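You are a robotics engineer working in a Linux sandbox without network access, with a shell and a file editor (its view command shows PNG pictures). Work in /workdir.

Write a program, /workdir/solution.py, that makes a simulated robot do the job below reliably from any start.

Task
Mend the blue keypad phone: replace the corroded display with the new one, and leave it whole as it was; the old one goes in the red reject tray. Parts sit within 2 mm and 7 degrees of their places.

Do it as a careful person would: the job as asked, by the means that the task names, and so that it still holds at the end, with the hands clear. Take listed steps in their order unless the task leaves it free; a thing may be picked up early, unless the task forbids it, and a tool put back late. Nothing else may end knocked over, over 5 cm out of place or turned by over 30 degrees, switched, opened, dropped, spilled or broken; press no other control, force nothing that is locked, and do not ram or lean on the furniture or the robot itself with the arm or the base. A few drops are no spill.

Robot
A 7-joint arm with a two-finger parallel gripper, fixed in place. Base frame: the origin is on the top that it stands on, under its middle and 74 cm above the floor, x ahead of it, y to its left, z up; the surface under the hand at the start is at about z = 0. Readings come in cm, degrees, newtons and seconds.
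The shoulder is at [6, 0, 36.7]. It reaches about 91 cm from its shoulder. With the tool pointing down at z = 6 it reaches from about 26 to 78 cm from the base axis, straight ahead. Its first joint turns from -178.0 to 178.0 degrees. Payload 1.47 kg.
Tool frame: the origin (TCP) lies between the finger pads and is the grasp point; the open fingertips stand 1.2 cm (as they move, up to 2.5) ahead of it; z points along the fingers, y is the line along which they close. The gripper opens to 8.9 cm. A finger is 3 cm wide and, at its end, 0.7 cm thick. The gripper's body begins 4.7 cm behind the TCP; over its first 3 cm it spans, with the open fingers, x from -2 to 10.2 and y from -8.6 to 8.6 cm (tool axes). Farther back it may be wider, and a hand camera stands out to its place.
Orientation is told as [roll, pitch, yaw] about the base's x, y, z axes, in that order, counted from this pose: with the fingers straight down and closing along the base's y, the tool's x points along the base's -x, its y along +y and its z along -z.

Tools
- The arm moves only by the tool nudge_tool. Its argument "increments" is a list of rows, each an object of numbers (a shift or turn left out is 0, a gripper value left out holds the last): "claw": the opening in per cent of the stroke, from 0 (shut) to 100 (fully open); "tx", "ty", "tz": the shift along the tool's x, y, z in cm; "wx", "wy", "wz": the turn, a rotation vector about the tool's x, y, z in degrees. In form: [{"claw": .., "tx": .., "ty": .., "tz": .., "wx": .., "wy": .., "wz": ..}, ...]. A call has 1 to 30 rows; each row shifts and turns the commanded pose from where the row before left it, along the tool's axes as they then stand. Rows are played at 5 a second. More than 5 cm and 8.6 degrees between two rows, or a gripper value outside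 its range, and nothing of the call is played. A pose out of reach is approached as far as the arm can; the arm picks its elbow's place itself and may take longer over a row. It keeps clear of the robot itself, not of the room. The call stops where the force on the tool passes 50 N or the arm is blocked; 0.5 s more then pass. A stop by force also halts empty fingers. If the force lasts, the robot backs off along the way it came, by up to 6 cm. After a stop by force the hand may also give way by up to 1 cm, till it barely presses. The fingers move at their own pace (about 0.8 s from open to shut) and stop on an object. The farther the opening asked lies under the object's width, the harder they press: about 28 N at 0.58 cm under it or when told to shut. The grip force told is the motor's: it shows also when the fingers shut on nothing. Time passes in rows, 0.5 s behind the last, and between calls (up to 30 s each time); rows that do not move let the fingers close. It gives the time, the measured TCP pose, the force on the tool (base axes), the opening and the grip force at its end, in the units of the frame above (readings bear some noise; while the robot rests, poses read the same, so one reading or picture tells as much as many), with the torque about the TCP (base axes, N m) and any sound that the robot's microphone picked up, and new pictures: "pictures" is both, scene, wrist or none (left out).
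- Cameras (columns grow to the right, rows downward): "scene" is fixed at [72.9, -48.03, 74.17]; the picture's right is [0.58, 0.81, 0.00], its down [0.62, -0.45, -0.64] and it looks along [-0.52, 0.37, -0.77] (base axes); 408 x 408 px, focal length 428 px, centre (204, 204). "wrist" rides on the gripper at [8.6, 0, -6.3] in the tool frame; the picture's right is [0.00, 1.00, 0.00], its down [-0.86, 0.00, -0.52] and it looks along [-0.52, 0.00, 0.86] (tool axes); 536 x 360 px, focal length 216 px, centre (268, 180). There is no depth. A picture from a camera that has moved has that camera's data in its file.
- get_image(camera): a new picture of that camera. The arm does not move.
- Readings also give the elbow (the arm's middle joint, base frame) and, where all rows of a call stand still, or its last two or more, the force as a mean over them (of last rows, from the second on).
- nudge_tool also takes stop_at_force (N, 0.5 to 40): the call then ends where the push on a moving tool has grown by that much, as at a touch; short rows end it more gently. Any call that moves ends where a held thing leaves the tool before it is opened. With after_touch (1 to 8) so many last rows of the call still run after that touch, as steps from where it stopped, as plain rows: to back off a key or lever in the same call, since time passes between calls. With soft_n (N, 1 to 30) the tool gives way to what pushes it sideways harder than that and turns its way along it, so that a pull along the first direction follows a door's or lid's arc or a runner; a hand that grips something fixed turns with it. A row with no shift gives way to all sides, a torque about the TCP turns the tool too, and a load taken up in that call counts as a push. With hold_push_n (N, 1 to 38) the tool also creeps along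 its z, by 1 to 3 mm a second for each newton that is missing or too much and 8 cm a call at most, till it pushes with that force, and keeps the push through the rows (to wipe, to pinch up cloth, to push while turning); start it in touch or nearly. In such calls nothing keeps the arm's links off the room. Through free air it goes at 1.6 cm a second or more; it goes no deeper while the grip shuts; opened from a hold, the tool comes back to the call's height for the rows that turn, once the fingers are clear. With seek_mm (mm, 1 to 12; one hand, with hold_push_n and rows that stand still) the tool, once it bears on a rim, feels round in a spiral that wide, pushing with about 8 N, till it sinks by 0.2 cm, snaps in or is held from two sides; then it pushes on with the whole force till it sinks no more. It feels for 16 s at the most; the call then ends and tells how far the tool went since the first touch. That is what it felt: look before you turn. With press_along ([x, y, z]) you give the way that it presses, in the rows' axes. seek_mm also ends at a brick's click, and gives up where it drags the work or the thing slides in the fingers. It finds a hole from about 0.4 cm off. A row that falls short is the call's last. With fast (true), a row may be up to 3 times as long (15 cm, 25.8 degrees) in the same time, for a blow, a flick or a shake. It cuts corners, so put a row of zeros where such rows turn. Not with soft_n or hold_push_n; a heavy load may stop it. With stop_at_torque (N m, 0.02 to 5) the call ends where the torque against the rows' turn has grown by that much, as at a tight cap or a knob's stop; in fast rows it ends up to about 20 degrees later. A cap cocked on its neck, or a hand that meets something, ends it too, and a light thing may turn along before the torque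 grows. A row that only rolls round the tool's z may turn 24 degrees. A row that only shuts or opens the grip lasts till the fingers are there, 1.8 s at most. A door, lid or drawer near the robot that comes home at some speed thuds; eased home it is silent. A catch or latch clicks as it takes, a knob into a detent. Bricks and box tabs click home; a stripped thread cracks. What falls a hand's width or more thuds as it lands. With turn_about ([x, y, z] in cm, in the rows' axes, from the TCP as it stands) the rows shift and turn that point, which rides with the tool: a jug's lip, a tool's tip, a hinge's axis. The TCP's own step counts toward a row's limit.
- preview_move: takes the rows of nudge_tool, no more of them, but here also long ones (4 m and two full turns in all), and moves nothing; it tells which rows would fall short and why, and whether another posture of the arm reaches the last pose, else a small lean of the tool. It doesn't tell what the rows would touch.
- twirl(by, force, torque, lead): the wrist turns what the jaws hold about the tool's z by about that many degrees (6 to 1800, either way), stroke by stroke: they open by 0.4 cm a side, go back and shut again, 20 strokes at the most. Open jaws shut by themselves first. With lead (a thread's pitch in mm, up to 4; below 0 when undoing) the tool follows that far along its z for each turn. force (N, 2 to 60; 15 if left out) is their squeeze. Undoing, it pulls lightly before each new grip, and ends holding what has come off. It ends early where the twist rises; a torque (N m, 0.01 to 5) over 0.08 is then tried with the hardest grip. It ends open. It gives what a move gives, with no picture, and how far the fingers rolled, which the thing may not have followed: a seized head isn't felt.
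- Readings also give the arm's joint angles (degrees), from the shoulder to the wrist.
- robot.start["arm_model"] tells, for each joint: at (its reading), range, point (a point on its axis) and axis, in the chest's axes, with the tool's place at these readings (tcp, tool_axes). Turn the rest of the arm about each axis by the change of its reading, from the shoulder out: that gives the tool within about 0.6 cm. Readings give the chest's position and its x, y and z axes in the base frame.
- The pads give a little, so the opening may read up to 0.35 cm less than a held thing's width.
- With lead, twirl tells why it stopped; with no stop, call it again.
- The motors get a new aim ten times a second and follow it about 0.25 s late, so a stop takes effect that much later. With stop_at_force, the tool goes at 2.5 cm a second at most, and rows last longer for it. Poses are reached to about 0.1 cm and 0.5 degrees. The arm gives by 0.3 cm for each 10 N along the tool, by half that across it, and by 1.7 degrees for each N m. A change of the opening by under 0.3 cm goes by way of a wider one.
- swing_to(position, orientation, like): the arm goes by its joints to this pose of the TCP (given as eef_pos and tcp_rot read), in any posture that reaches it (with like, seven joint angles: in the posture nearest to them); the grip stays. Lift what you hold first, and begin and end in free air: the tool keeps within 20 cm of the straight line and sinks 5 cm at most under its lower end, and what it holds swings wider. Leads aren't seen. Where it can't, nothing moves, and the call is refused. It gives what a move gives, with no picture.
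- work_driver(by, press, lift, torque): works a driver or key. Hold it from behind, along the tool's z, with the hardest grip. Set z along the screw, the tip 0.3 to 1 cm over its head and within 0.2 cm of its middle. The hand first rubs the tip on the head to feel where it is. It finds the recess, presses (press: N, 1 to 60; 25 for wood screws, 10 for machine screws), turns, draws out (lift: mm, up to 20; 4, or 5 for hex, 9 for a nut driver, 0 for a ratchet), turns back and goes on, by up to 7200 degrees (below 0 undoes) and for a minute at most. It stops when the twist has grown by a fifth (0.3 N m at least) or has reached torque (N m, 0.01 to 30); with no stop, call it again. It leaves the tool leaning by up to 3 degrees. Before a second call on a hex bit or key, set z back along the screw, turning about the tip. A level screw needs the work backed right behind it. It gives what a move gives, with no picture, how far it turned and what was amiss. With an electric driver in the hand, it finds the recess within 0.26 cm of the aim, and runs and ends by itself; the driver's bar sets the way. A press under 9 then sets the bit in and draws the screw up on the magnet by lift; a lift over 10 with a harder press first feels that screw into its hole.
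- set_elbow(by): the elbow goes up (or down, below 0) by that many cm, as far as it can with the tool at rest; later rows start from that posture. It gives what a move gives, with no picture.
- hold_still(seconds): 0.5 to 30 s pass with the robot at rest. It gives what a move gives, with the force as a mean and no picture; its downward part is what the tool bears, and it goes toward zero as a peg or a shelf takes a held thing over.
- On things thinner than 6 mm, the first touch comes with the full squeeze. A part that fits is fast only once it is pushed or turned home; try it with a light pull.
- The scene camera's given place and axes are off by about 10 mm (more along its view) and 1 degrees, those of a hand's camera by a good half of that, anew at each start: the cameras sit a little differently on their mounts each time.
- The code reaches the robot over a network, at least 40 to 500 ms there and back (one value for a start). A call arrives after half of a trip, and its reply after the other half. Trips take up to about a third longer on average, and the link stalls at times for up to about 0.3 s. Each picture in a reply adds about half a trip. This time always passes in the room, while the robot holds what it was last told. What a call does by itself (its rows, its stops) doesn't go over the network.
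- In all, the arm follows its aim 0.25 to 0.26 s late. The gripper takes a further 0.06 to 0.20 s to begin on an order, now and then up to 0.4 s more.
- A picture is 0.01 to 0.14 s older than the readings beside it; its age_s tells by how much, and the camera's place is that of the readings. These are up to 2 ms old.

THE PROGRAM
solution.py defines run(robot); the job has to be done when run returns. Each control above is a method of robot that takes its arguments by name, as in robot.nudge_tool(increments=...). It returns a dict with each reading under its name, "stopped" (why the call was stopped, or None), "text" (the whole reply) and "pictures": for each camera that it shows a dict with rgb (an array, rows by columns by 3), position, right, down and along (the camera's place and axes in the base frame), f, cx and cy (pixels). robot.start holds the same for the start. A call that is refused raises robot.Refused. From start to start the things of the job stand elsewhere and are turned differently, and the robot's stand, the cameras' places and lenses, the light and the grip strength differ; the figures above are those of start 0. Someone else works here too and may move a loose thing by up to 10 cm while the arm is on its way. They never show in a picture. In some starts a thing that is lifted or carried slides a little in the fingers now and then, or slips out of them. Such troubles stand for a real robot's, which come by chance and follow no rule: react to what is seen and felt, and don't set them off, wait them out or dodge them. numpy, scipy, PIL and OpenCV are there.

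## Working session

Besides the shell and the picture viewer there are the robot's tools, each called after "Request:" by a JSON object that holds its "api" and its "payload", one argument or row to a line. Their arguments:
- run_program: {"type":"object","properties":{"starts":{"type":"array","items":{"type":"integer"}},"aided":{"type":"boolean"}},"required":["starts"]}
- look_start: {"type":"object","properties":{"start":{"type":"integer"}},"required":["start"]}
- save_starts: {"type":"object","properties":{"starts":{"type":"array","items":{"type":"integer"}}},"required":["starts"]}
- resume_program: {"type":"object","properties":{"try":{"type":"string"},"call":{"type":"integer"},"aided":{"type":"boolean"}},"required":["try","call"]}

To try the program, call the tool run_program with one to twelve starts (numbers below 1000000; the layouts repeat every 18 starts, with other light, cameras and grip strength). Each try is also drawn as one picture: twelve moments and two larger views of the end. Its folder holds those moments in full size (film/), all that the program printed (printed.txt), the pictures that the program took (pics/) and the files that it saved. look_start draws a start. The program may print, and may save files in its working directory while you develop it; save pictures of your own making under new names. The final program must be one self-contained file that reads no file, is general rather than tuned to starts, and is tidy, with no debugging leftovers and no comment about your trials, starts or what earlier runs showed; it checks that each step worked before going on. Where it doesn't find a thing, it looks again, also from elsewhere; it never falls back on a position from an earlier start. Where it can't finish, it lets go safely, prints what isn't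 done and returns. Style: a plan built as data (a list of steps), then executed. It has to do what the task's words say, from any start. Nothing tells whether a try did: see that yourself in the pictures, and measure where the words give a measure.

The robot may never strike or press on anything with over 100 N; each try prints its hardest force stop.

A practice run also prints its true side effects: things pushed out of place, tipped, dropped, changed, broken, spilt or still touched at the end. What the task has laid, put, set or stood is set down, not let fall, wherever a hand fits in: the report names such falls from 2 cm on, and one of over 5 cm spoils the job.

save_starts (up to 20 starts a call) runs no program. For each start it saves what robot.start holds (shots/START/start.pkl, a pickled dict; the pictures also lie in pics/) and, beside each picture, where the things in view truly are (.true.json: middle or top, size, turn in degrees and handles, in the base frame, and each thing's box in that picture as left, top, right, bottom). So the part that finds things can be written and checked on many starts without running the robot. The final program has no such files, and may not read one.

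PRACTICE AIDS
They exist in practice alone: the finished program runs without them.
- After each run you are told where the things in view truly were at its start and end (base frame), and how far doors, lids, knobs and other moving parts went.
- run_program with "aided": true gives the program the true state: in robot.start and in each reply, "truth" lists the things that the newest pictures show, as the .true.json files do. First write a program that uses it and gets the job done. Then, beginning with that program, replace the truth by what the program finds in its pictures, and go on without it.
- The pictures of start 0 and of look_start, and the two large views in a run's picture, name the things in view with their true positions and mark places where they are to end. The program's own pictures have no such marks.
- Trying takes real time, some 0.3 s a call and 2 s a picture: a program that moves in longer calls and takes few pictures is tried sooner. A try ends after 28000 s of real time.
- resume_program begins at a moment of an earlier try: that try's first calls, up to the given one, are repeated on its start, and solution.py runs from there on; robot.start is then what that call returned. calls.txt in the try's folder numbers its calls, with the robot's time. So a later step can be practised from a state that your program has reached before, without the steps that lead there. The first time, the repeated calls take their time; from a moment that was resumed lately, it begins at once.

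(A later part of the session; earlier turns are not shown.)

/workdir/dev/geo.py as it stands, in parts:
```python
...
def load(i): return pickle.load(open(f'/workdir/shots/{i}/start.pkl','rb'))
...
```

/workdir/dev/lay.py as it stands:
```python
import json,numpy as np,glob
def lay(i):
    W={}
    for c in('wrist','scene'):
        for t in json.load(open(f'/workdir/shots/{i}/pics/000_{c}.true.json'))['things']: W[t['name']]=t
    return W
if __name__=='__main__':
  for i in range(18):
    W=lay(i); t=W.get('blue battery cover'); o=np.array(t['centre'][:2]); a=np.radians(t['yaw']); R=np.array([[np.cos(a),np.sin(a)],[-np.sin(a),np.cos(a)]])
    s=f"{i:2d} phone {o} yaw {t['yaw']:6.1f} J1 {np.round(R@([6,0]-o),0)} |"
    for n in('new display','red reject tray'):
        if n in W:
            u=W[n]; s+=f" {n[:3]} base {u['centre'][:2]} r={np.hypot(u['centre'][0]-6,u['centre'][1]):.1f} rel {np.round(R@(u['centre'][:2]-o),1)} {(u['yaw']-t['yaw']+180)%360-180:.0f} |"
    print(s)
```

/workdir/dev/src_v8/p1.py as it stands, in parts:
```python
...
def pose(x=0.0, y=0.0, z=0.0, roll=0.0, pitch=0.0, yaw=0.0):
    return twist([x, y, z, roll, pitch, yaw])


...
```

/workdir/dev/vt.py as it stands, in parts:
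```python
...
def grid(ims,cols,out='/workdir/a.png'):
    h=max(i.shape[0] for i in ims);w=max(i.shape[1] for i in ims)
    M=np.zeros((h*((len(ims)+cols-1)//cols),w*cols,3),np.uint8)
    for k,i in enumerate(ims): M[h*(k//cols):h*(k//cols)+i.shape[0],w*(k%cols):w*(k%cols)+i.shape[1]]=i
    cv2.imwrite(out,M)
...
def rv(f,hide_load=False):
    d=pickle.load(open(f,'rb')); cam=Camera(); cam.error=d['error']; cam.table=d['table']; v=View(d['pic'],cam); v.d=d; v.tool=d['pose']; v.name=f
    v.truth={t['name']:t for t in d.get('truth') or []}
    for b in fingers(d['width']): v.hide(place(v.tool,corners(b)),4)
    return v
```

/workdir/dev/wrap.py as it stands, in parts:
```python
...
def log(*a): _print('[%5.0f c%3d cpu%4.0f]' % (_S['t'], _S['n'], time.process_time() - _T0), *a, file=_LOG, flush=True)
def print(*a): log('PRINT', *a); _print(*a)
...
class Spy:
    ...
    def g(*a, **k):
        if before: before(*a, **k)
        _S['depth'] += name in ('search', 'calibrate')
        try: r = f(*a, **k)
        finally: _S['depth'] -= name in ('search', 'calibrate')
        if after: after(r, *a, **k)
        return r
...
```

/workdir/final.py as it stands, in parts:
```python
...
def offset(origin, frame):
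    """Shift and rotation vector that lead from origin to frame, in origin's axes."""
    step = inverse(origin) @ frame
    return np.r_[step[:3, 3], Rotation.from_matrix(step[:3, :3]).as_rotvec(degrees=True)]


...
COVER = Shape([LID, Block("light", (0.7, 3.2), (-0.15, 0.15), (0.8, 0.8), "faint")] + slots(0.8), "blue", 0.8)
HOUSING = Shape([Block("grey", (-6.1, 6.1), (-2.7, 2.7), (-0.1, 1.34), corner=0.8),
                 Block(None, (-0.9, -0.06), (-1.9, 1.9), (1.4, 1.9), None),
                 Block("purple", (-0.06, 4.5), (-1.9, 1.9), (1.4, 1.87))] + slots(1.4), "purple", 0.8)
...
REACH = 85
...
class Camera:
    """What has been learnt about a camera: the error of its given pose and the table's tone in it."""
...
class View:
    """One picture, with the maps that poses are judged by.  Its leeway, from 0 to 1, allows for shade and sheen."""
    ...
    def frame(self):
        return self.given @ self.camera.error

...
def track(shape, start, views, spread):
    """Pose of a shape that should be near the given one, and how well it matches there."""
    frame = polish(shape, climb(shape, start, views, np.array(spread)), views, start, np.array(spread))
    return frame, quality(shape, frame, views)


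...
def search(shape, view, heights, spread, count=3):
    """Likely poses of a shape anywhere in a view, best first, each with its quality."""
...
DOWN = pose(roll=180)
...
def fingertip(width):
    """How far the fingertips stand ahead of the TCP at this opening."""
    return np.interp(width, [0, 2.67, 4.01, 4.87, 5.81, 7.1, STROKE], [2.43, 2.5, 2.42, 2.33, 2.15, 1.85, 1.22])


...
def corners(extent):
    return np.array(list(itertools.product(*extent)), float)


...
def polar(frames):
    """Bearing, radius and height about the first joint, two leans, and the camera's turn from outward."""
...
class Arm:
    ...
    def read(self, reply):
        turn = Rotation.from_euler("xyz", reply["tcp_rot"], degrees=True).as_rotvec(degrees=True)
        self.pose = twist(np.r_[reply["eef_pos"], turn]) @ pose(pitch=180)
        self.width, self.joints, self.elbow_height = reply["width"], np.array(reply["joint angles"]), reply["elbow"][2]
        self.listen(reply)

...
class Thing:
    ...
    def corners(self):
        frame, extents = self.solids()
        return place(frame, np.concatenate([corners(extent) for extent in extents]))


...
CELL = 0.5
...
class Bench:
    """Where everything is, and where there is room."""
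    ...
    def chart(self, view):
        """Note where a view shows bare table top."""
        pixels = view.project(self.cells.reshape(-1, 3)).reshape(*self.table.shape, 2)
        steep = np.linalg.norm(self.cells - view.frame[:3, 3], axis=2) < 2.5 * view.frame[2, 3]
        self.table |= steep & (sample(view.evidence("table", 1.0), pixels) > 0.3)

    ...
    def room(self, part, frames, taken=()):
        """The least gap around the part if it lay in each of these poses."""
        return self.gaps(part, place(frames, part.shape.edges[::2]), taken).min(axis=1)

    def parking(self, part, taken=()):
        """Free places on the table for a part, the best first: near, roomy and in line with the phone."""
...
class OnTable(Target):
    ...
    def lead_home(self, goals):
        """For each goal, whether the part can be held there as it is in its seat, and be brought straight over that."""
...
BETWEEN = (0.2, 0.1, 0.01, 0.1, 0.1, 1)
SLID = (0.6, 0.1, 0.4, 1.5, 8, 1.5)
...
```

Request:
{"api": "run_program", "payload": {
  "starts": [162,0,1,3,6,8,9,11,14,144,126,108],
  "aided": true
}}

```text
start 162: the program ran to its end; ended at 319 s after 249 calls; force stops 0; side effects: none; picture: runs/063_start162/film.png
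truly, at the start (base frame, cm): new display middle [54.2, -9.5, 1.6], turned 17.0 degrees; phone fascia middle [35.0, -10.0, 2.2], turned 0.0 degrees; grey inner housing middle [35.0, -10.0, 2.7], turned 0.0 degrees; blue battery cover middle [35.0, -10.0, 3.7], turned 0.0 degrees; tray top [16.5, -15.5, 0.4], turned -7.0 degrees; red reject tray middle [16.5, -15.5, 1.0], turned -7.0 degrees
truly, at the end (base frame, cm): new display middle [54.2, -9.5, 1.6], turned 17.0 degrees; red circuit board middle [35.1, -10.1, 2.8], turned 2.0 degrees; round speaker middle [31.2, -10.3, 3.0], turned 1.0 degrees; purple keypad-phone battery middle [36.9, -23.6, 1.7], turned 0.0 degrees; phone fascia middle [35.0, -10.0, 2.2], turned 0.0 degrees; grey inner housing middle [35.1, -23.6, 0.9], turned 0.0 degrees; blue battery cover middle [51.5, -20.5, 0.4], turned 0.0 degrees; tray top [16.5, -15.5, 0.4], turned -7.0 degrees; leaflet middle [36.0, 11.2, 13.3], turned 0.0 degrees; red reject tray middle [16.5, -15.5, 1.0], turned -7.0 degrees; small parts board middle [54.2, -9.5, 0.7], turned 17.0 degrees
Done: find the phone.
Done: measure the phone and the room around it.
Done: find the new display.
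Done: find the reject tray.
Done: take off the battery cover.
Done: take out the inner housing with the battery.
Done: arm.
LATCHED
Done: fit.
UNDER red circuit board [ 0.05 -0.06  2.8 ] [2.4, 3.2] 4
UNDER round speaker [-3.95 -0.23  3.  ] [2.7, 3.3] 4
Done: peek.
Done: arm.
LATCHED
Done: fit.
UNDER red circuit board [ 0.05 -0.06  2.8 ] [2.4, 3.2] 4
UNDER round speaker [-3.85 -0.23  3.  ] [2.7, 3.3] 4
Done: peek.

start 0: the program ran to its end; ended at 388 s after 292 calls; force stops 0; side effects: none; picture: runs/063_start0/film.png
truly, at the start (base frame, cm): new display middle [54.2, -9.5, 1.6], turned 17.0 degrees; phone fascia middle [35.0, -10.0, 2.2], turned 0.0 degrees; grey inner housing middle [35.0, -10.0, 2.7], turned 0.0 degrees; blue battery cover middle [35.0, -10.0, 3.7], turned 0.0 degrees; tray top [16.5, -15.5, 0.4], turned -7.0 degrees; red reject tray middle [16.5, -15.5, 1.0], turned -7.0 degrees; small parts board middle [54.2, -9.5, 0.7], turned 17.0 degrees; leaflet middle [36.0, 11.2, 13.3], turned 0.0 degrees
truly, at the end (base frame, cm): keypad middle [37.6, -10.0, 2.2], turned 0.0 degrees; new display middle [54.2, -9.5, 1.6], turned 17.0 degrees; red circuit board middle [34.8, -9.9, 2.9], turned 0.0 degrees; round speaker middle [30.9, -10.0, 3.0], turned 3.0 degrees; purple keypad-phone battery middle [-3.4, -24.1, 1.7], turned -70.0 degrees; phone fascia middle [35.0, -10.0, 2.2], turned 0.0 degrees; grey inner housing middle [-4.0, -22.4, 0.9], turned -70.0 degrees; blue battery cover middle [51.3, -20.5, 0.4], turned 1.0 degrees; tray top [16.5, -15.5, 0.4], turned -7.0 degrees; leaflet middle [36.0, 11.2, 13.3], turned 0.0 degrees; red reject tray middle [16.5, -15.5, 1.0], turned -7.0 degrees; small parts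 board middle [54.2, -9.5, 0.7], turned 17.0 degrees
Done: find the phone.
Done: measure the phone and the room around it.
Done: find the new display.
Done: find the reject tray.
Trying again: the part slipped out of the fingers.
Done: take off the battery cover.
Done: take out the inner housing with the battery.
Done: arm.
LATCHED
Done: fit.
UNDER red circuit board [0.12 0.05 2.7 ] [2.5, 2.9] 0
UNDER round speaker [-3.77  0.18  2.9 ] [2.6, 3.1] 0
Done: peek.
Done: arm.
FAILED the inner housing does not lie in its seat
Done: fit.
UNDER red circuit board [-0.17  0.16  2.9 ] [2.4, 3.3] 3
UNDER round speaker [-4.08  0.08  3.  ] [2.7, 3.3] 3
Done: peek.

start 1: the program ran to its end; ended at 261 s after 183 calls; force stops 0; side effects: none; picture: runs/063_start1/film.png
truly, at the start (base frame, cm): new display middle [6.0, -16.9, 1.6], turned 163.0 degrees; grey inner housing middle [17.7, -24.7, 2.7], turned 135.0 degrees; blue battery cover middle [17.7, -24.7, 3.7], turned 135.0 degrees; tray top [33.6, -44.7, 0.4], turned 114.0 degrees
truly, at the end (base frame, cm): new display middle [6.0, -16.9, 1.6], turned 163.0 degrees; red circuit board middle [17.6, -24.7, 2.7], turned 135.0 degrees; round speaker middle [20.3, -27.5, 2.9], turned 135.0 degrees; purple keypad-phone battery middle [25.9, -13.9, 1.7], turned 135.0 degrees; phone fascia middle [17.7, -24.7, 2.2], turned 135.0 degrees; grey inner housing middle [27.2, -15.2, 0.9], turned 135.0 degrees; blue battery cover middle [36.7, -28.8, 0.4], turned 135.0 degrees; tray top [33.6, -44.7, 0.4], turned 114.0 degrees; small parts board middle [6.0, -16.9, 0.7], turned 163.0 degrees; leaflet middle [1.9, -40.6, 13.3], turned 135.0 degrees; red reject tray middle [33.6, -44.7, 1.0], turned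 114.0 degrees
Done: find the phone.
Done: measure the phone and the room around it.
Done: find the new display.
Done: find the reject tray.
Done: take off the battery cover.
Done: take out the inner housing with the battery.
Done: arm.
FAILED the part slipped out of the fingers
Done: fit.
UNDER red circuit board [ 0.14 -0.02  2.7 ] [2.5, 2.9] 0
UNDER round speaker [-3.74 -0.07  2.9 ] [2.6, 3.1] 0
Done: peek.
Done: arm.
LATCHED
Done: fit.
UNDER red circuit board [ 0.14 -0.02  2.7 ] [2.5, 2.9] 0
UNDER round speaker [-3.74  0.07  2.9 ] [2.6, 3.1] 0
Done: peek.

start 3: the program ran to its end; ended at 343 s after 250 calls; force stops 0; side effects: none; picture: runs/063_start3/film.png
truly, at the start (base frame, cm): new display middle [-4.5, -16.7, 1.6], turned 120.0 degrees; phone fascia middle [10.6, -24.7, 2.2], turned 135.0 degrees; grey inner housing middle [10.6, -24.7, 2.7], turned 135.0 degrees; blue battery cover middle [10.6, -24.7, 3.7], turned 135.0 degrees; tray top [25.2, -35.2, 0.4], turned 106.0 degrees; leaflet middle [-4.4, -40.3, 13.3], turned 135.0 degrees; small parts board middle [-4.5, -16.7, 0.7], turned 120.0 degrees; red reject tray middle [25.2, -35.2, 1.0], turned 106.0 degrees
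truly, at the end (base frame, cm): new display middle [-4.5, -16.7, 1.6], turned 120.0 degrees; red circuit board middle [10.5, -24.7, 2.7], turned 135.0 degrees; round speaker middle [13.3, -27.4, 2.9], turned 135.0 degrees; purple keypad-phone battery middle [21.1, -16.1, 1.7], turned 135.0 degrees; phone fascia middle [10.6, -24.7, 2.2], turned 135.0 degrees; grey inner housing middle [22.3, -17.4, 0.9], turned 135.0 degrees; blue battery cover middle [35.0, -27.9, 0.4], turned 135.0 degrees; tray top [25.2, -35.2, 0.4], turned 106.0 degrees; red reject tray middle [25.2, -35.2, 1.0], turned 106.0 degrees; small parts board middle [-4.5, -16.7, 0.7], turned 120.0 degrees; leaflet middle [-4.4, -40.3, 13.3], turned 135.0 degrees
Done: find the phone.
Done: measure the phone and the room around it.
Done: find the new display.
Done: find the reject tray.
Done: take off the battery cover.
Done: take out the inner housing with the battery.
Done: arm.
LATCHED
Done: fit.
UNDER red circuit board [0.14 0.09 2.7 ] [2.5, 2.9] 0
UNDER round speaker [-3.75  0.01  2.9 ] [2.6, 3.1] 0
Done: peek.
Done: arm.
LATCHED
Done: fit.
UNDER red circuit board [0.14 0.09 2.7 ] [2.5, 2.9] 0
UNDER round speaker [-3.75  0.01  2.9 ] [2.6, 3.1] 0
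Done: peek.

start 6: the program ran to its end; ended at 383 s after 253 calls; force stops 0; side effects: none; picture: runs/063_start6/film.png
truly, at the start (base frame, cm): new display middle [20.7, -2.5, 1.6], turned -123.0 degrees; phone fascia middle [24.7, 10.6, 2.2], turned -135.0 degrees; grey inner housing middle [24.7, 10.6, 2.7], turned -135.0 degrees; blue battery cover middle [24.7, 10.6, 3.7], turned -135.0 degrees; tray top [37.9, 19.9, 0.4], turned -143.0 degrees; red reject tray middle [37.9, 19.9, 1.0], turned -143.0 degrees; leaflet middle [40.6, -5.2, 13.3], turned -135.0 degrees; small parts board middle [20.7, -2.5, 0.7], turned -123.0 degrees
truly, at the end (base frame, cm): new display middle [20.7, -2.5, 1.6], turned -123.0 degrees; red circuit board middle [24.7, 10.5, 2.7], turned -135.0 degrees; round speaker middle [27.4, 13.3, 2.9], turned -135.0 degrees; purple keypad-phone battery middle [17.1, 22.2, 1.7], turned -135.0 degrees; phone fascia middle [24.7, 10.6, 2.2], turned -135.0 degrees; grey inner housing middle [18.4, 23.4, 0.9], turned -135.0 degrees; blue battery cover middle [33.1, 31.7, 0.4], turned -135.0 degrees; tray top [37.9, 19.9, 0.4], turned -143.0 degrees; red reject tray middle [37.9, 19.9, 1.0], turned -143.0 degrees; small parts board middle [20.7, -2.5, 0.7], turned -123.0 degrees; leaflet middle [40.6, -5.2, 13.3], turned -135.0 degrees
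Done: find the phone.
Done: measure the phone and the room around it.
Done: find the new display.
Done: find the reject tray.
Done: take off the battery cover.
Done: take out the inner housing with the battery.
Done: arm.
LATCHED
Done: fit.
UNDER red circuit board [0.13 0.09 2.7 ] [2.5, 2.9] 0
UNDER round speaker [-3.76  0.01  2.9 ] [2.6, 3.1] 0
Done: peek.
Done: arm.
LATCHED
Done: fit.
UNDER red circuit board [0.13 0.09 2.7 ] [2.5, 2.9] 0
UNDER round speaker [-3.76  0.01  2.9 ] [2.6, 3.1] 0
Done: peek.

start 8: the program ran to its end; ended at 379 s after 277 calls; force stops 0; side effects: none; picture: runs/063_start8/film.png
truly, at the start (base frame, cm): new display middle [6.2, -16.9, 1.6], turned 99.0 degrees; phone fascia middle [17.7, -24.7, 2.2], turned 135.0 degrees; grey inner housing middle [17.7, -24.7, 2.7], turned 135.0 degrees; blue battery cover middle [17.7, -24.7, 3.7], turned 135.0 degrees; tray top [28.2, -39.6, 0.4], turned 120.0 degrees; leaflet middle [3.2, -41.7, 13.3], turned 134.0 degrees; red reject tray middle [28.2, -39.6, 1.0], turned 120.0 degrees; small parts board middle [6.2, -16.9, 0.7], turned 99.0 degrees
truly, at the end (base frame, cm): new display middle [6.2, -16.9, 1.6], turned 99.0 degrees; red circuit board middle [17.6, -24.7, 2.7], turned 135.0 degrees; round speaker middle [20.4, -27.4, 2.9], turned 135.0 degrees; purple keypad-phone battery middle [25.9, -13.9, 1.7], turned 135.0 degrees; phone fascia middle [17.7, -24.7, 2.2], turned 135.0 degrees; grey inner housing middle [27.1, -15.2, 0.9], turned 135.0 degrees; blue battery cover middle [36.8, -29.0, 0.4], turned 135.0 degrees; tray top [28.2, -39.6, 0.4], turned 120.0 degrees; small parts board middle [6.2, -16.9, 0.7], turned 99.0 degrees; leaflet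 middle [3.2, -41.7, 13.3], turned 134.0 degrees; red reject tray middle [28.2, -39.6, 1.0], turned 120.0 degrees
Done: find the phone.
Done: measure the phone and the room around it.
Done: find the new display.
Done: find the reject tray.
Done: take off the battery cover.
Done: take out the inner housing with the battery.
Done: arm.
LATCHED
Done: fit.
UNDER red circuit board [ 0.05 -0.01  2.7 ] [2.5, 2.9] 0
UNDER round speaker [-3.84 -0.07  2.9 ] [2.6, 3.1] 0
Done: peek.
Done: arm.
LATCHED
Done: fit.
UNDER red circuit board [ 0.05 -0.01  2.7 ] [2.5, 2.9] 0
UNDER round speaker [-3.84 -0.07  2.9 ] [2.6, 3.1] 0
Done: peek.

start 9: the program ran to its end; ended at 359 s after 255 calls; force stops 0; side effects: none; picture: runs/063_start9/film.png
truly, at the start (base frame, cm): new display middle [24.3, -4.7, 1.6], turned -125.0 degrees; phone fascia middle [24.7, 17.7, 2.2], turned -135.0 degrees; grey inner housing middle [24.7, 17.7, 2.7], turned -135.0 degrees; blue battery cover middle [24.7, 17.7, 3.7], turned -135.0 degrees; tray top [34.0, 34.5, 0.4], turned -135.0 degrees; red reject tray middle [34.0, 34.5, 1.0], turned -135.0 degrees
truly, at the end (base frame, cm): new display middle [24.3, -4.7, 1.6], turned -125.0 degrees; red circuit board middle [24.7, 17.6, 2.7], turned -135.0 degrees; round speaker middle [27.4, 20.4, 2.9], turned -135.0 degrees; purple keypad-phone battery middle [13.9, 26.0, 1.7], turned -135.0 degrees; phone fascia middle [24.7, 17.7, 2.2], turned -135.0 degrees; grey inner housing middle [15.2, 27.3, 0.9], turned -135.0 degrees; blue battery cover middle [40.7, 27.3, 0.4], turned -135.0 degrees; tray top [34.0, 34.5, 0.4], turned -135.0 degrees; red reject tray middle [34.0, 34.5, 1.0], turned -135.0 degrees; small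 parts board middle [24.3, -4.7, 0.7], turned -125.0 degrees; leaflet middle [48.8, 11.6, 13.3], turned -134.0 degrees
Done: find the phone.
Done: measure the phone and the room around it.
Done: find the new display.
Done: find the reject tray.
Done: take off the battery cover.
Done: take out the inner housing with the battery.
Done: arm.
LATCHED
Done: fit.
UNDER red circuit board [0.14 0.07 2.7 ] [2.5, 2.9] 0
UNDER round speaker [-3.75 -0.02  2.9 ] [2.6, 3.1] 0
Done: peek.
Done: arm.
LATCHED
Done: fit.
UNDER red circuit board [0.14 0.07 2.7 ] [2.5, 2.9] 0
UNDER round speaker [-3.75 -0.02  2.9 ] [2.6, 3.1] 0
Done: peek.

start 11: the program ran to its end; ended at 440 s after 332 calls; force stops 0; side effects: none; picture: runs/063_start11/film.png
truly, at the start (base frame, cm): new display middle [12.7, -55.8, 1.6], turned -54.0 degrees; phone fascia middle [10.0, -35.0, 2.2], turned -90.0 degrees; grey inner housing middle [10.0, -35.0, 2.7], turned -90.0 degrees; blue battery cover middle [10.0, -35.0, 3.7], turned -90.0 degrees; tray top [12.3, -18.6, 0.4], turned -115.0 degrees; red reject tray middle [12.3, -18.6, 1.0], turned -115.0 degrees; small parts board middle [12.7, -55.8, 0.7], turned -54.0 degrees; leaflet middle [32.2, -36.1, 13.3], turned -90.0 degrees
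truly, at the end (base frame, cm): new display middle [12.7, -55.8, 1.6], turned -54.0 degrees; red circuit board middle [10.0, -35.1, 2.7], turned -90.0 degrees; round speaker middle [10.0, -31.2, 2.9], turned -91.0 degrees; purple keypad-phone battery middle [-3.4, -27.8, 1.7], turned -90.0 degrees; phone fascia middle [10.0, -35.0, 2.2], turned -90.0 degrees; grey inner housing middle [-3.4, -26.0, 0.9], turned -90.0 degrees; blue battery cover middle [-2.0, -42.5, 0.4], turned -90.0 degrees; tray top [12.3, -18.6, 0.4], turned -115.0 degrees; red reject tray middle [12.3, -18.6, 1.0], turned -115.0 degrees; leaflet middle [32.2, -36.1, 13.3], turned -90.0 degrees; small parts board middle [12.7, -55.8, 0.7], turned -54.0 degrees
Done: find the phone.
Done: measure the phone and the room around it.
Done: find the new display.
Done: find the reject tray.
Trying again: the part slipped out of the fingers.
Trying again: there is no way to take hold of the battery cover.
Done: take off the battery cover.
Done: take out the inner housing with the battery.
Done: arm.
FAILED the inner housing does not lie in its seat
Done: fit.
UNDER red circuit board [ 0.06 -0.09  2.8 ] [2.4, 3.1] 3
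UNDER round speaker [-3.84 -0.2   3.  ] [2.7, 3.3] 3
Done: peek.
Done: arm.
LATCHED
Done: fit.
UNDER red circuit board [ 0.06 -0.09  2.7 ] [2.5, 2.9] 0
UNDER round speaker [-3.84 -0.1   2.9 ] [2.6, 3.1] 0
Done: peek.

start 14: the program ran to its end; ended at 297 s after 229 calls; force stops 0; side effects: none; picture: runs/063_start14/film.png
truly, at the start (base frame, cm): new display middle [3.0, -18.1, 1.6], turned 104.0 degrees; phone fascia middle [14.1, -28.3, 2.2], turned 135.0 degrees; grey inner housing middle [14.1, -28.3, 2.7], turned 135.0 degrees; blue battery cover middle [14.1, -28.3, 3.7], turned 135.0 degrees; tray top [35.2, -40.3, 0.4], turned 144.0 degrees; leaflet middle [-4.0, -41.7, 13.3], turned 136.0 degrees; red reject tray middle [35.2, -40.3, 1.0], turned 144.0 degrees; small parts board middle [3.0, -18.1, 0.7], turned 104.0 degrees
truly, at the end (base frame, cm): new display middle [3.0, -18.1, 1.6], turned 104.0 degrees; red circuit board middle [14.1, -28.2, 2.7], turned 135.0 degrees; round speaker middle [16.8, -31.0, 2.9], turned 135.0 degrees; purple keypad-phone battery middle [23.4, -18.4, 1.7], turned 136.0 degrees; phone fascia middle [14.1, -28.3, 2.2], turned 135.0 degrees; grey inner housing middle [24.7, -19.7, 0.9], turned 136.0 degrees; blue battery cover middle [22.6, -45.4, 0.4], turned 135.0 degrees; tray top [35.2, -40.3, 0.4], turned 144.0 degrees; small parts board middle [3.0, -18.1, 0.7], turned 104.0 degrees; leaflet middle [-4.0, -41.7, 13.3], turned 136.0 degrees; red reject tray middle [35.2, -40.3, 1.0], turned 144.0 degrees
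Done: find the phone.
Done: measure the phone and the room around it.
Done: find the new display.
Done: find the reject tray.
Done: take off the battery cover.
Done: take out the inner housing with the battery.
Done: arm.
LATCHED
Done: fit.
UNDER red circuit board [ 0.04 -0.02  2.7 ] [2.5, 2.9] 0
UNDER round speaker [-3.85  0.06  2.9 ] [2.6, 3.1] 0
Done: peek.
Done: arm.
LATCHED
Done: fit.
UNDER red circuit board [ 0.04 -0.02  2.7 ] [2.5, 2.9] 0
UNDER round speaker [-3.85  0.06  2.9 ] [2.6, 3.1] 0
Done: peek.

start 144: the program ran to its end; ended at 300 s after 219 calls; force stops 0; side effects: none; picture: runs/063_start144/film.png
truly, at the start (base frame, cm): new display middle [54.2, -9.5, 1.6], turned 17.0 degrees; phone fascia middle [35.0, -10.0, 2.2], turned 0.0 degrees; grey inner housing middle [35.0, -10.0, 2.7], turned 0.0 degrees; blue battery cover middle [35.0, -10.0, 3.7], turned 0.0 degrees; tray top [16.5, -15.5, 0.4], turned -7.0 degrees; red reject tray middle [16.5, -15.5, 1.0], turned -7.0 degrees; small parts board middle [54.2, -9.5, 0.7], turned 17.0 degrees; leaflet middle [36.0, 11.2, 13.3], turned 0.0 degrees
truly, at the end (base frame, cm): new display middle [54.2, -9.5, 1.6], turned 17.0 degrees; red circuit board middle [35.1, -10.0, 2.7], turned 0.0 degrees; round speaker middle [31.2, -9.9, 2.9], turned 0.0 degrees; purple keypad-phone battery middle [-3.4, -22.4, 1.7], turned -70.0 degrees; phone fascia middle [35.0, -10.0, 2.2], turned 0.0 degrees; grey inner housing middle [-4.0, -20.7, 0.9], turned -70.0 degrees; blue battery cover middle [49.8, -20.5, 0.4], turned 1.0 degrees; tray top [16.5, -15.5, 0.4], turned -7.0 degrees; red reject tray middle [16.5, -15.5, 1.0], turned -7.0 degrees; leaflet middle [36.0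, 11.2, 13.3], turned 0.0 degrees; small parts board middle [54.2, -9.5, 0.7], turned 17.0 degrees
Done: find the phone.
Done: measure the phone and the room around it.
Done: find the new display.
Done: find the reject tray.
Done: take off the battery cover.
Done: take out the inner housing with the battery.
Done: arm.
LATCHED
Done: fit.
UNDER red circuit board [0.08 0.02 2.7 ] [2.5, 2.9] 0
UNDER round speaker [-3.82  0.14  2.9 ] [2.6, 3.1] 0
Done: peek.
Done: arm.
FAILED the part slipped out of the fingers
Done: fit.
UNDER red circuit board [0.08 0.02 2.7 ] [2.5, 2.9] 0
UNDER round speaker [-3.82  0.14  2.9 ] [2.6, 3.1] 0
Done: peek.

start 126: the program ran to its end; ended at 419 s after 266 calls; force stops 0; side effects: none; picture: runs/063_start126/film.png
truly, at the start (base frame, cm): new display middle [54.2, -9.5, 1.6], turned 17.0 degrees; phone fascia middle [35.0, -10.0, 2.2], turned 0.0 degrees; grey inner housing middle [35.0, -10.0, 2.7], turned 0.0 degrees; blue battery cover middle [35.0, -10.0, 3.7], turned 0.0 degrees; tray top [16.5, -15.5, 0.4], turned -7.0 degrees; leaflet middle [36.0, 11.2, 13.3], turned 0.0 degrees; small parts board middle [54.2, -9.5, 0.7], turned 17.0 degrees
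truly, at the end (base frame, cm): keypad middle [37.6, -10.0, 2.2], turned 0.0 degrees; new display middle [54.2, -9.5, 1.6], turned 17.0 degrees; red circuit board middle [34.8, -10.0, 2.9], turned 0.0 degrees; round speaker middle [30.9, -10.0, 3.0], turned 0.0 degrees; purple keypad-phone battery middle [-3.4, -23.7, 1.7], turned -70.0 degrees; phone fascia middle [35.0, -10.0, 2.2], turned 0.0 degrees; grey inner housing middle [-4.0, -22.1, 0.9], turned -70.0 degrees; blue battery cover middle [51.5, -20.4, 0.4], turned 0.0 degrees; tray top [16.5, -15.5, 0.4], turned -7.0 degrees; leaflet middle [36.0, 11.2, 13.3], turned 0.0 degrees; red reject tray middle [16.5, -15.5, 1.0], turned -7.0 degrees; small parts board middle [54.2, -9.5, 0.7], turned 17.0 degrees
Done: find the phone.
Done: measure the phone and the room around it.
Done: find the new display.
Done: find the reject tray.
Done: take off the battery cover.
Done: take out the inner housing with the battery.
Done: arm.
LATCHED
Done: fit.
UNDER red circuit board [0.03 0.04 2.7 ] [2.5, 2.9] 0
UNDER round speaker [-3.87  0.05  2.9 ] [2.6, 3.1] 0
Done: peek.
Done: arm.
FAILED the inner housing does not lie in its seat
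Done: fit.
UNDER red circuit board [-0.27  0.04  2.9 ] [2.4, 3.3] 3
UNDER round speaker [-4.17  0.06  3.  ] [2.7, 3.3] 3
Done: peek.

start 108: the program ran to its end; ended at 371 s after 259 calls; force stops 0; side effects: none; picture: runs/063_start108/film.png
truly, at the start (base frame, cm): new display middle [54.2, -9.5, 1.6], turned 17.0 degrees; phone fascia middle [35.0, -10.0, 2.2], turned 0.0 degrees; grey inner housing middle [35.0, -10.0, 2.7], turned 0.0 degrees; blue battery cover middle [35.0, -10.0, 3.7], turned 0.0 degrees; tray top [16.5, -15.5, 0.4], turned -7.0 degrees; leaflet middle [36.0, 11.2, 13.3], turned 0.0 degrees; small parts board middle [54.2, -9.5, 0.7], turned 17.0 degrees
truly, at the end (base frame, cm): new display middle [54.2, -9.5, 1.6], turned 17.0 degrees; red circuit board middle [35.1, -10.0, 2.7], turned 0.0 degrees; round speaker middle [31.1, -10.0, 2.9], turned 0.0 degrees; purple keypad-phone battery middle [-3.3, -24.0, 1.7], turned -70.0 degrees; phone fascia middle [35.0, -10.0, 2.2], turned 0.0 degrees; grey inner housing middle [-3.9, -22.3, 0.9], turned -70.0 degrees; blue battery cover middle [49.9, -20.5, 0.4], turned 0.0 degrees; tray top [16.5, -15.5, 0.4], turned -7.0 degrees; red reject tray middle [16.5, -15.5, 1.0], turned -7.0 degrees; leaflet middle [36.0, 11.2, 13.3], turned 0.0 degrees; small parts board middle [54.2, -9.5, 0.7], turned 17.0 degrees
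Done: find the phone.
Done: measure the phone and the room around it.
Done: find the new display.
Done: find the reject tray.
Done: take off the battery cover.
Done: take out the inner housing with the battery.
Done: arm.
LATCHED
Done: fit.
UNDER red circuit board [ 0.09 -0.    2.7 ] [2.5, 2.9] 0
UNDER round speaker [-3.81 -0.    2.9 ] [2.6, 3.1] 0
Done: peek.
Done: arm.
LATCHED
Done: fit.
UNDER red circuit board [ 0.09 -0.    2.7 ] [2.5, 2.9] 0
UNDER round speaker [-3.91 -0.    2.9 ] [2.6, 3.1] 0
Done: peek.
```

```bash
cd /workdir && cat > /tmp/v.py <<'E'
import glob,re,pickle,sys
exec(open('/workdir/dev/vt.py').read())
for d in sorted(glob.glob('/workdir/runs/063_*')):
    L=open(d+'/log.txt').read().split('\n'); P=open(d+'/printed.txt').read()
    res=re.findall(r'(LATCHED|FAILED .*)\n.*\nUNDER red circuit board (.*)',P)
    k=-1; out=[]
    for l in L:
        if 'ASKEW' in l: k+=1; out.append([l.split('ASKEW')[1]]); on=True
        elif k>=0 and 'PRINT Done: fit' in l: on=False
        elif k>=0 and on and ' miss [' in l and 'feel' not in l:
            v=re.findall(r'\[([^\]]*)\]',l)[2].split(); out[k].append('(%s %s|%s)'%tuple(v[:3]))
        elif k>=0 and on and 'heard' in l: out[k].append(re.search(r'heard: (\w+)',l)[1])
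    for o,r in zip(out,res): print(d[-12:],' '.join(o),r)
E
python /tmp/v.py
```

```text
s/063_start0  2.2 (-0.52 -0.03|1.1) (0.03 -0.01|1.04) (0.21 -0.01|0.93) (0.02 0.|0.67) snap (0.03 -0.02|0.03) (0.03 -0.03|0.) ('LATCHED', '[0.12 0.05 2.7 ] [2.5, 2.9] 0')
s/063_start0  2.2 (0.1 -0.02|1.41) (0.1 -0.|1.22) (0.12 0.02|0.6) (-0.08 -0.03|1.1) (0.04 0.06|0.35) (0.03 0.01|0.01) ('FAILED the inner housing does not lie in its seat', '[-0.17  0.16  2.9 ] [2.4, 3.3] 3')
s/063_start1  3 ('FAILED the part slipped out of the fingers', '[ 0.14 -0.02  2.7 ] [2.5, 2.9] 0')
s/063_start1  3 (-0.08 0.03|0.54) (-0.06 0.05|0.54) (0.03 0.02|0.57) (-0.15 0.01|0.52) (-0.13 0.05|0.71) snap (-0.01 -0.01|0.03) (-0. -0.01|0.01) ('LATCHED', '[ 0.14 -0.02  2.7 ] [2.5, 2.9] 0')
063_start108  3 (0.02 -0.07|1.13) (-0. 0.|1.19) (0.03 0.01|1.2) (-0.05 0.04|1.16) (0.04 0.08|0.12) snap (-0. 0.02|0.) ('LATCHED', '[ 0.09 -0.    2.7 ] [2.5, 2.9] 0')
063_start108  3 (0.01 -0.02|0.49) (0.04 0.02|0.53) (0.14 0.01|0.46) (-0.09 0.06|1.11) (-0. 0.04|0.21) snap (-0. 0.03|0.) ('LATCHED', '[ 0.09 -0.    2.7 ] [2.5, 2.9] 0')
/063_start11  2.2 (0.02 0.01|0.68) (0.03 -0.07|0.69) (0.11 0.|0.49) (-0.02 0.06|1.15) (0.04 0.01|0.58) (0.07 -0.09|0.54) (0.02 -0.03|0.57) (0.13 -0.01|0.54) (-0.04 0.01|0.13) (-0.08 0.02|0.01) ('FAILED the inner housing does not lie in its seat', '[ 0.06 -0.09  2.8 ] [2.4, 3.1] 3')
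/063_start11  2.2 (0.01 0.07|1.02) (0.01 -0.|0.42) (0.17 -0.02|0.41) (-0.01 -0.01|1.) (0.06 0.05|0.69) (0.02 -0.05|0.62) snap (-0.02 0.01|-0.02) (-0.01 -0.01|0.) ('LATCHED', '[ 0.06 -0.09  2.7 ] [2.5, 2.9] 0')
063_start126  3 (0.08 -0.|0.56) (0.02 0.|0.63) (0.13 -0.07|0.48) (0.02 -0.06|0.5) snap (-0. -0.04|0.03) (0.01 -0.02|0.01) ('LATCHED', '[0.03 0.04 2.7 ] [2.5, 2.9] 0')
063_start126  3 (0.01 0.02|1.08) (-0. -0.01|0.52) (0.14 0.02|0.5) (-0.01 -0.09|0.54) (-0.03 0.01|0.12) (-0.04 0.02|0.01) ('FAILED the inner housing does not lie in its seat', '[-0.27  0.04  2.9 ] [2.4, 3.3] 3')
/063_start14  2.2 snap (-0.09 -0.05|0.33) (-0.02 -0.01|0.) ('LATCHED', '[ 0.04 -0.02  2.7 ] [2.5, 2.9] 0')
/063_start14  2.2 (-0.14 0.02|0.37) (-0.06 0.01|0.49) (-0.05 -0.03|0.45) (-0.13 -0.03|0.25) snap (-0.05 -0.|-0.) ('LATCHED', '[ 0.04 -0.02  2.7 ] [2.5, 2.9] 0')
063_start144  3 (0. 0.05|0.59) (-0. -0.01|0.6) (0.16 -0.02|0.52) (-0.02 0.05|1.19) snap (0. -0.01|0.09) (0.02 0.02|0.01) ('LATCHED', '[0.08 0.02 2.7 ] [2.5, 2.9] 0')
063_start144  3 ('FAILED the part slipped out of the fingers', '[0.08 0.02 2.7 ] [2.5, 2.9] 0')
063_start162  3 (0.05 -0.|0.75) (0.01 -0.02|0.59) (0.09 -0.01|0.57) (-0.02 0.04|1.16) (0.04 0.|0.12) snap (0.02 -0.02|0.01) ('LATCHED', '[ 0.05 -0.06  2.8 ] [2.4, 3.2] 4')
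063_start162  3 (0.09 -0.01|1.18) (0.04 -0.04|0.54) (0.04 -0.|0.61) (-0.01 0.07|1.14) (-0. 0.04|0.62) (-0.02 -0.01|0.15) snap (0.03 -0.01|-0.) ('LATCHED', '[ 0.05 -0.06  2.8 ] [2.4, 3.2] 4')
s/063_start3  3 (-0.06 -0.03|0.54) (-0.09 0.03|0.45) (-0.02 0.07|0.5) (-0.15 0.|0.43) (-0.06 0.05|0.15) snap (-0.01 0.01|0.) ('LATCHED', '[0.14 0.09 2.7 ] [2.5, 2.9] 0')
s/063_start3  3 (0.03 0.02|0.58) (-0.02 0.04|0.59) (0.04 0.|0.6) (-0.08 -0.01|0.64) snap (0.01 0.02|0.) (-0.02 0.02|0.) ('LATCHED', '[0.14 0.09 2.7 ] [2.5, 2.9] 0')
s/063_start6  3 (-0.07 -0.03|0.62) (-0.03 0.|0.59) (0.07 0.01|0.59) (-0.11 -0.01|0.62) (0.01 0.04|0.1) snap (-0.01 -0.02|-0.01) ('LATCHED', '[0.13 0.09 2.7 ] [2.5, 2.9] 0')
s/063_start6  3 (-0.01 0.03|0.53) (0.1 0.03|0.59) (0.11 -0.07|0.57) (-0.13 0.02|0.51) snap (0.01 -0.02|-0.02) (-0. -0.03|0.) ('LATCHED', '[0.13 0.09 2.7 ] [2.5, 2.9] 0')
s/063_start8  2.2 (-0.11 -0.01|0.41) (-0.09 -0.05|0.44) (0.07 -0.05|0.45) (-0.13 0.01|0.41) (-0.07 0.02|0.42) (-0.1 -0.13|0.37) (-0.06 0.02|0.51) (0.1 -0.04|0.46) (-0.2 -0.06|0.33) snap (-0.01 -0.|-0.) ('LATCHED', '[ 0.05 -0.01  2.7 ] [2.5, 2.9] 0')
s/063_start8  2.2 (0.12 -0.02|0.49) (-0.07 0.03|0.44) (0. -0.07|0.48) (-0.13 -0.01|0.4) (-0.05 0.01|0.41) (-0.1 -0.05|0.33) snap (-0.01 -0.02|0.) ('LATCHED', '[ 0.05 -0.01  2.7 ] [2.5, 2.9] 0')
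s/063_start9  2.2 (0.04 -0.06|0.46) (-0.11 -0.02|0.42) (0.06 -0.02|0.42) (-0.11 -0.02|0.36) (0.12 0.06|0.41) (-0.06 -0.07|0.44) (-0.1 -0.01|0.32) snap (0.03 0.02|0.) ('LATCHED', '[0.14 0.07 2.7 ] [2.5, 2.9] 0')
s/063_start9  2.2 (-0.11 -0.02|0.31) snap (0. 0.02|0.01) ('LATCHED', '[0.14 0.07 2.7 ] [2.5, 2.9] 0')
```

```bash
cd /workdir && ls -d runs/0[3-6]* | sed 's/_start.*//' | uniq -c | tr '\n' ' '; cat > /tmp/v.py <<'E'
import glob,re,pickle,sys
from multiprocessing import Pool
exec(open('/workdir/dev/vt.py').read())
def job(d):
    try: L=open(d+'/log.txt').read().split('\n')
    except: return []
    out=[]; part=None; k=0
    for i,l in enumerate(L):
        m=re.search(r'choose (inner housing|battery cover|circuit board|new display|corroded display) (\w+)',l)
        if m: part=m[1]; k=0
        if 'close_up' in l and part in('inner housing','battery cover'):
            c=int(re.search(r' c *(\d+) ',l)[1]); f='%s/%03d.pkl'%(d,c)
            try: D=pickle.load(open(f,'rb'))
            except: continue
            if not D['load']: continue
            cam=Camera(); cam.error=D['error']; cam.table=D['table']; v=View(D['pic'],cam,1.0)
            sh=HOUSING if part=='inner housing' else COVER
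            e=D['pose']@D['load'][1]
            f0,s0=track(sh,e,[v],BETWEEN); f1,s1=track(sh,f0,[v],SLID)
            t=[t for t in D['truth'] or [] if t['name'].endswith(part)]
            nxt=[x for x in L[i:i+40] if ' miss [' in x and 'feel' not in x]
            miss=re.findall(r'\[([^\]]*)\]',nxt[0])[2].split()[2] if nxt else None
            out.append((d[-12:],part,k,s0,s1,offset(e,f1),offset(e,f0),t and (t[0]['tilt'],t[0]['centre'][2]-e[2,3]),miss)); k+=1
    return out
ds=[d for d in sorted(glob.glob('/workdir/runs/0[45]*')+glob.glob('/workdir/runs/061*'))]
with Pool(8) as p: R=sum(p.map(job,ds),[])
pickle.dump(R,open('/tmp/R.pkl','wb'))
print(len(R))
E
nproc; time python /tmp/v.py
```

```text
      1 runs/030       2 runs/031       2 runs/032       4 runs/033       1 runs/034       8 runs/035       1 runs/036       1 runs/037       1 runs/038       6 runs/039       8 runs/040      10 runs/041       5 runs/044       1 runs/045       8 runs/046       8 runs/047       3 runs/048       3 runs/049       4 runs/050       2 runs/051      12 runs/052      12 runs/053      12 runs/054      12 runs/055      12 runs/056      12 runs/057       8 runs/058       8 runs/059       8 runs/060      12 runs/061       1 runs/062      12 runs/063 2
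198
real	1m21.925s
user	2m21.164s
sys	0m7.433s
```

```bash
cd /workdir; cat > /tmp/w.py <<'E'
import pickle,numpy as np
np.set_printoptions(precision=2,suppress=True,linewidth=200)
R=pickle.load(open('/tmp/R.pkl','rb'))
for part in ('inner housing','battery cover'):
    rows=[r for r in R if r[1]==part]
    first=[r for r in rows if r[2]==0]
    print(part,len(rows),len(first))
    calm=[r for r in first if r[8] and float(r[8])<0.35]
    a=np.array([[r[4]-r[3],r[5][2],r[5][3],r[5][4]] for r in calm])
    print(' calm',len(calm),'pcts'); print(np.percentile(a,[0,2,10,50,90,98,100],axis=0).T)
    for r in rows:
        if (r[8] and float(r[8])>=0.3) or (r[7] and r[7][0]>=2) or (r[4]-r[3]>0.015 and np.abs(r[5][2:5]/[.12,1.3,1.3]).max()>1):
            print('  ',r[0],r[2],'s %.3f %+.3f'%(r[3],r[4]-r[3]),r[5],r[7] and (r[7][0],round(r[7][1],2)),r[8])
E
python /tmp/w.py
```

```text
inner housing 107 101
 calm 98 pcts
[[-0.01 -0.01 -0.    0.01  0.05  0.13  0.15]
 [-0.32 -0.15 -0.    0.05  0.11  0.16  0.18]
 [-1.19 -0.89 -0.58 -0.09  0.26  0.53  0.9 ]
 [-0.84 -0.52 -0.26 -0.03  0.22  0.71  4.36]]
   046_start124 0 s 0.813 +0.147 [-0.03  0.01 -0.22 -0.08  4.36 -0.9 ] (4, np.float64(0.53)) 0.03
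   047_start126 0 s 0.868 +0.133 [-0.03 -0.04 -0.32 -1.19  0.01  0.44] (1, np.float64(0.48)) 0.09
   055_start145 0 s 0.982 +0.006 [ 0.04 -0.01  0.02 -0.8  -0.07  0.59] (0, np.float64(0.85)) 0.78
   055_start145 1 s 0.778 +0.211 [-0.06  0.02 -0.35 -0.53  2.8  -0.26] (3, np.float64(0.47)) 0.12
   055_start147 0 s 0.837 +0.132 [-0.05  0.   -0.15  0.01  2.62 -0.2 ] (3, np.float64(0.71)) 0.01
   056_start149 0 s 0.909 +0.115 [-0.04 -0.04  0.17  0.9   0.01  0.1 ] (0, np.float64(0.95)) 0.12
   056_start155 0 s 0.973 +0.005 [-0.02  0.02  0.06 -0.5  -0.09 -0.19] (0, np.float64(0.89)) 0.7
   056_start155 1 s 0.875 +0.137 [ 0.02  0.01 -0.22 -0.73  4.06  0.13] (4, np.float64(0.57)) 0.06
   061_start162 0 s 0.912 +0.125 [-0.02  0.   -0.15 -0.38  2.35  0.34] (2, np.float64(0.66)) 0.46
   061_start162 1 s 0.906 +0.131 [-0.22  0.04 -0.17 -0.43  2.35  0.88] (2, np.float64(0.67)) 0.52
   061_start162 2 s 0.913 +0.123 [-0.21  0.05 -0.16 -0.46  2.38  0.96] (2, np.float64(0.63)) 0.51
   061_start162 3 s 0.906 +0.132 [-0.22  0.08 -0.17 -0.54  2.35  0.93] (3, np.float64(0.62)) 0.5
   061_start162 4 s 0.919 +0.122 [-0.19  0.04 -0.17 -0.5   2.12  0.99] (2, np.float64(0.59)) 0.12
   061_start162 0 s 0.941 +0.078 [-0.03 -0.01  0.12 -0.26  0.51 -0.01] (1, np.float64(0.97)) 0.05
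   061_start162 0 s 0.901 +0.123 [ 0.06 -0.01  0.18 -0.31  0.26  0.48] (0, np.float64(0.98)) 0.08
   061_start162 0 s 0.982 +0.049 [-0.01 -0.01  0.12 -0.75 -0.14  0.37] (1, np.float64(0.92)) 0.05
   061_start162 0 s 0.969 +0.061 [-0.08 -0.01  0.14 -0.55  0.07  0.25] (0, np.float64(0.89)) 0.02
   061_start163 0 s 0.913 +0.053 [-0.01  0.07  0.16  0.15 -0.1  -0.06] (1, np.float64(0.96)) -0.17
battery cover 91 90
 calm 89 pcts
[[-0.03 -0.03 -0.02  0.    0.02  0.03  0.05]
 [-0.15 -0.08 -0.04 -0.    0.04  0.09  0.11]
 [-0.91 -0.87 -0.65 -0.28  0.09  0.26  0.68]
 [-0.75 -0.53 -0.35 -0.05  0.52  0.79  0.91]]
   047_start104 0 s 0.813 +0.005 [ 0.02 -0.04 -0.04 -0.35 -0.31  0.67] (1, np.float64(0.29)) 0.57
   047_start104 1 s 0.648 +0.184 [-0.1   0.01 -0.17  0.33  2.37  0.49] (2, np.float64(0.03)) 0.16
   054_start125 0 s 0.956 +0.026 [ 0.17  0.01 -0.15  0.2  -0.02 -0.24] (1, np.float64(0.31)) 0.13
```

```bash
cd /workdir/dev && sed -n 1,45p ../src/p1.py; cat > /tmp/v.py <<'E'
exec(open('/workdir/dev/vt.py').read())
ims=[]
for run in ('061_start162','063_start162','063_start108','063_start144'):
    R='/workdir/runs/%s/'%run
    fs=sorted(glob.glob(R+'*.pkl'))
    L=open(R+'log.txt').read()
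    import re
    c=int(re.search(r'c *(\d+) cpu[ \d]+\]   choose inner housing',L)[1])
    fs=[f for f in fs if int(f[-7:-4])<=c]
    b=Bench(); D=pickle.load(open(fs[-1],'rb'))
    for t in b.things: t.frame=D['things'][t.name]
    for f in fs[:-3]:
        v=rv(f); v.camera.error=D['error']; v.camera.table=D['table']
        if v.frame[2,3]<60: b.chart(v)
    b.cover.frame=pickle.load(open(sorted(glob.glob(R+'*.pkl'))[len(fs)],'rb'))['things']['battery cover']
    h=b.housing
    side=min((0,180),key=lambda s:abs(polar(h.frame@pose(yaw=s)@DOWN)[5]))
    h.seat.seen=h.frame; h.seat.tool=h.frame@pose(z=0.4+fingertip(5.4),yaw=side)@DOWN
    G=b.parking(h); e=OnTable(b,h).lead_home(G)
    print(run,len(G),[ (offset(b.phone.frame,g)[[0,1,5]].round(1).tolist(),bool(x),round(float(b.room(h,g[None])[0]),1)) for g,x in zip(G[:5],e[:5])])
    im=np.dstack([b.table*200]*3).astype(np.uint8)
    for t in b.things:
        if t.frame is not None: cv2.polylines(im,[cv2.convexHull(np.round((t.corners()[:,:2]+REACH)/CELL).astype(np.int32))],True,(0,0,255))
    ims.append(cv2.resize(im[::-1][100:290,110:310],None,fx=2.4,fy=2.4,interpolation=0))
grid(ims,4)
E
python /tmp/v.py
```

```text
"""Mend the blue keypad phone: swap its corroded display for the new one and close it again.

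Lengths are in cm, angles in degrees and forces in newtons.  Poses are 4 x 4 matrices in the
robot's base frame.  The frame of a thing lies in the middle of its underside, with x along it.
"""
import contextlib
import itertools
from collections import namedtuple

import cv2
import numpy as np
from scipy.optimize import least_squares
from scipy.spatial.transform import Rotation

RANDOM = np.random.default_rng(1)


class Trouble(Exception):
    """Something that keeps a step from being done."""


class Slip(Trouble):
    """The held part has left the fingers."""


class Lost(Trouble):
    """A thing was not found, wherever it was looked for."""


# ---------------------------------------------------------------- poses

def twist(vector):
    """Pose(s) from a shift and a rotation vector."""
    vector = np.asarray(vector, float)
    result = np.zeros(vector.shape[:-1] + (4, 4))
    result[..., :3, :3] = Rotation.from_rotvec(vector[..., 3:], degrees=True).as_matrix()
    result[..., :3, 3] = vector[..., :3]
    result[..., 3, 3] = 1
    return result


def pose(x=0.0, y=0.0, z=0.0, roll=0.0, pitch=0.0, yaw=0.0):
    return twist([x, y, z, roll, pitch, yaw])


061_start162 98 [([0.0, -13.5, -0.0], False, 4.2), ([-1.5, -13.5, -0.0], False, 4.2), ([-3.0, -13.5, -0.0], False, 4.2), ([1.5, -13.5, -0.0], False, 2.8), ([0.0, -12.0, -0.0], False, 4.3)]
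063_start162 105 [([0.0, -13.5, 0.0], False, 4.2), ([-1.5, -13.5, 0.0], False, 4.2), ([-3.0, -13.5, 0.0], False, 4.2), ([1.5, -13.5, 0.0], False, 2.7), ([-0.0, -12.0, 0.0], False, 4.2)]
063_start108 186 [([-1.5, -13.5, -0.0], False, 3.8), ([-3.0, -13.5, -0.0], False, 3.8), ([0.0, -13.5, -0.0], False, 2.9), ([0.0, -12.0, -0.0], False, 2.9), ([-4.5, -13.5, -0.0], False, 2.7)]
063_start144 220 [([-1.5, -13.5, -0.0], False, 4.2), ([-3.0, -13.5, -0.0], False, 4.1), ([-0.0, -13.5, -0.0], False, 2.8), ([-0.0, -12.0, -0.0], False, 2.8), ([-1.5, -12.0, -0.0], False, 4.3)]
```

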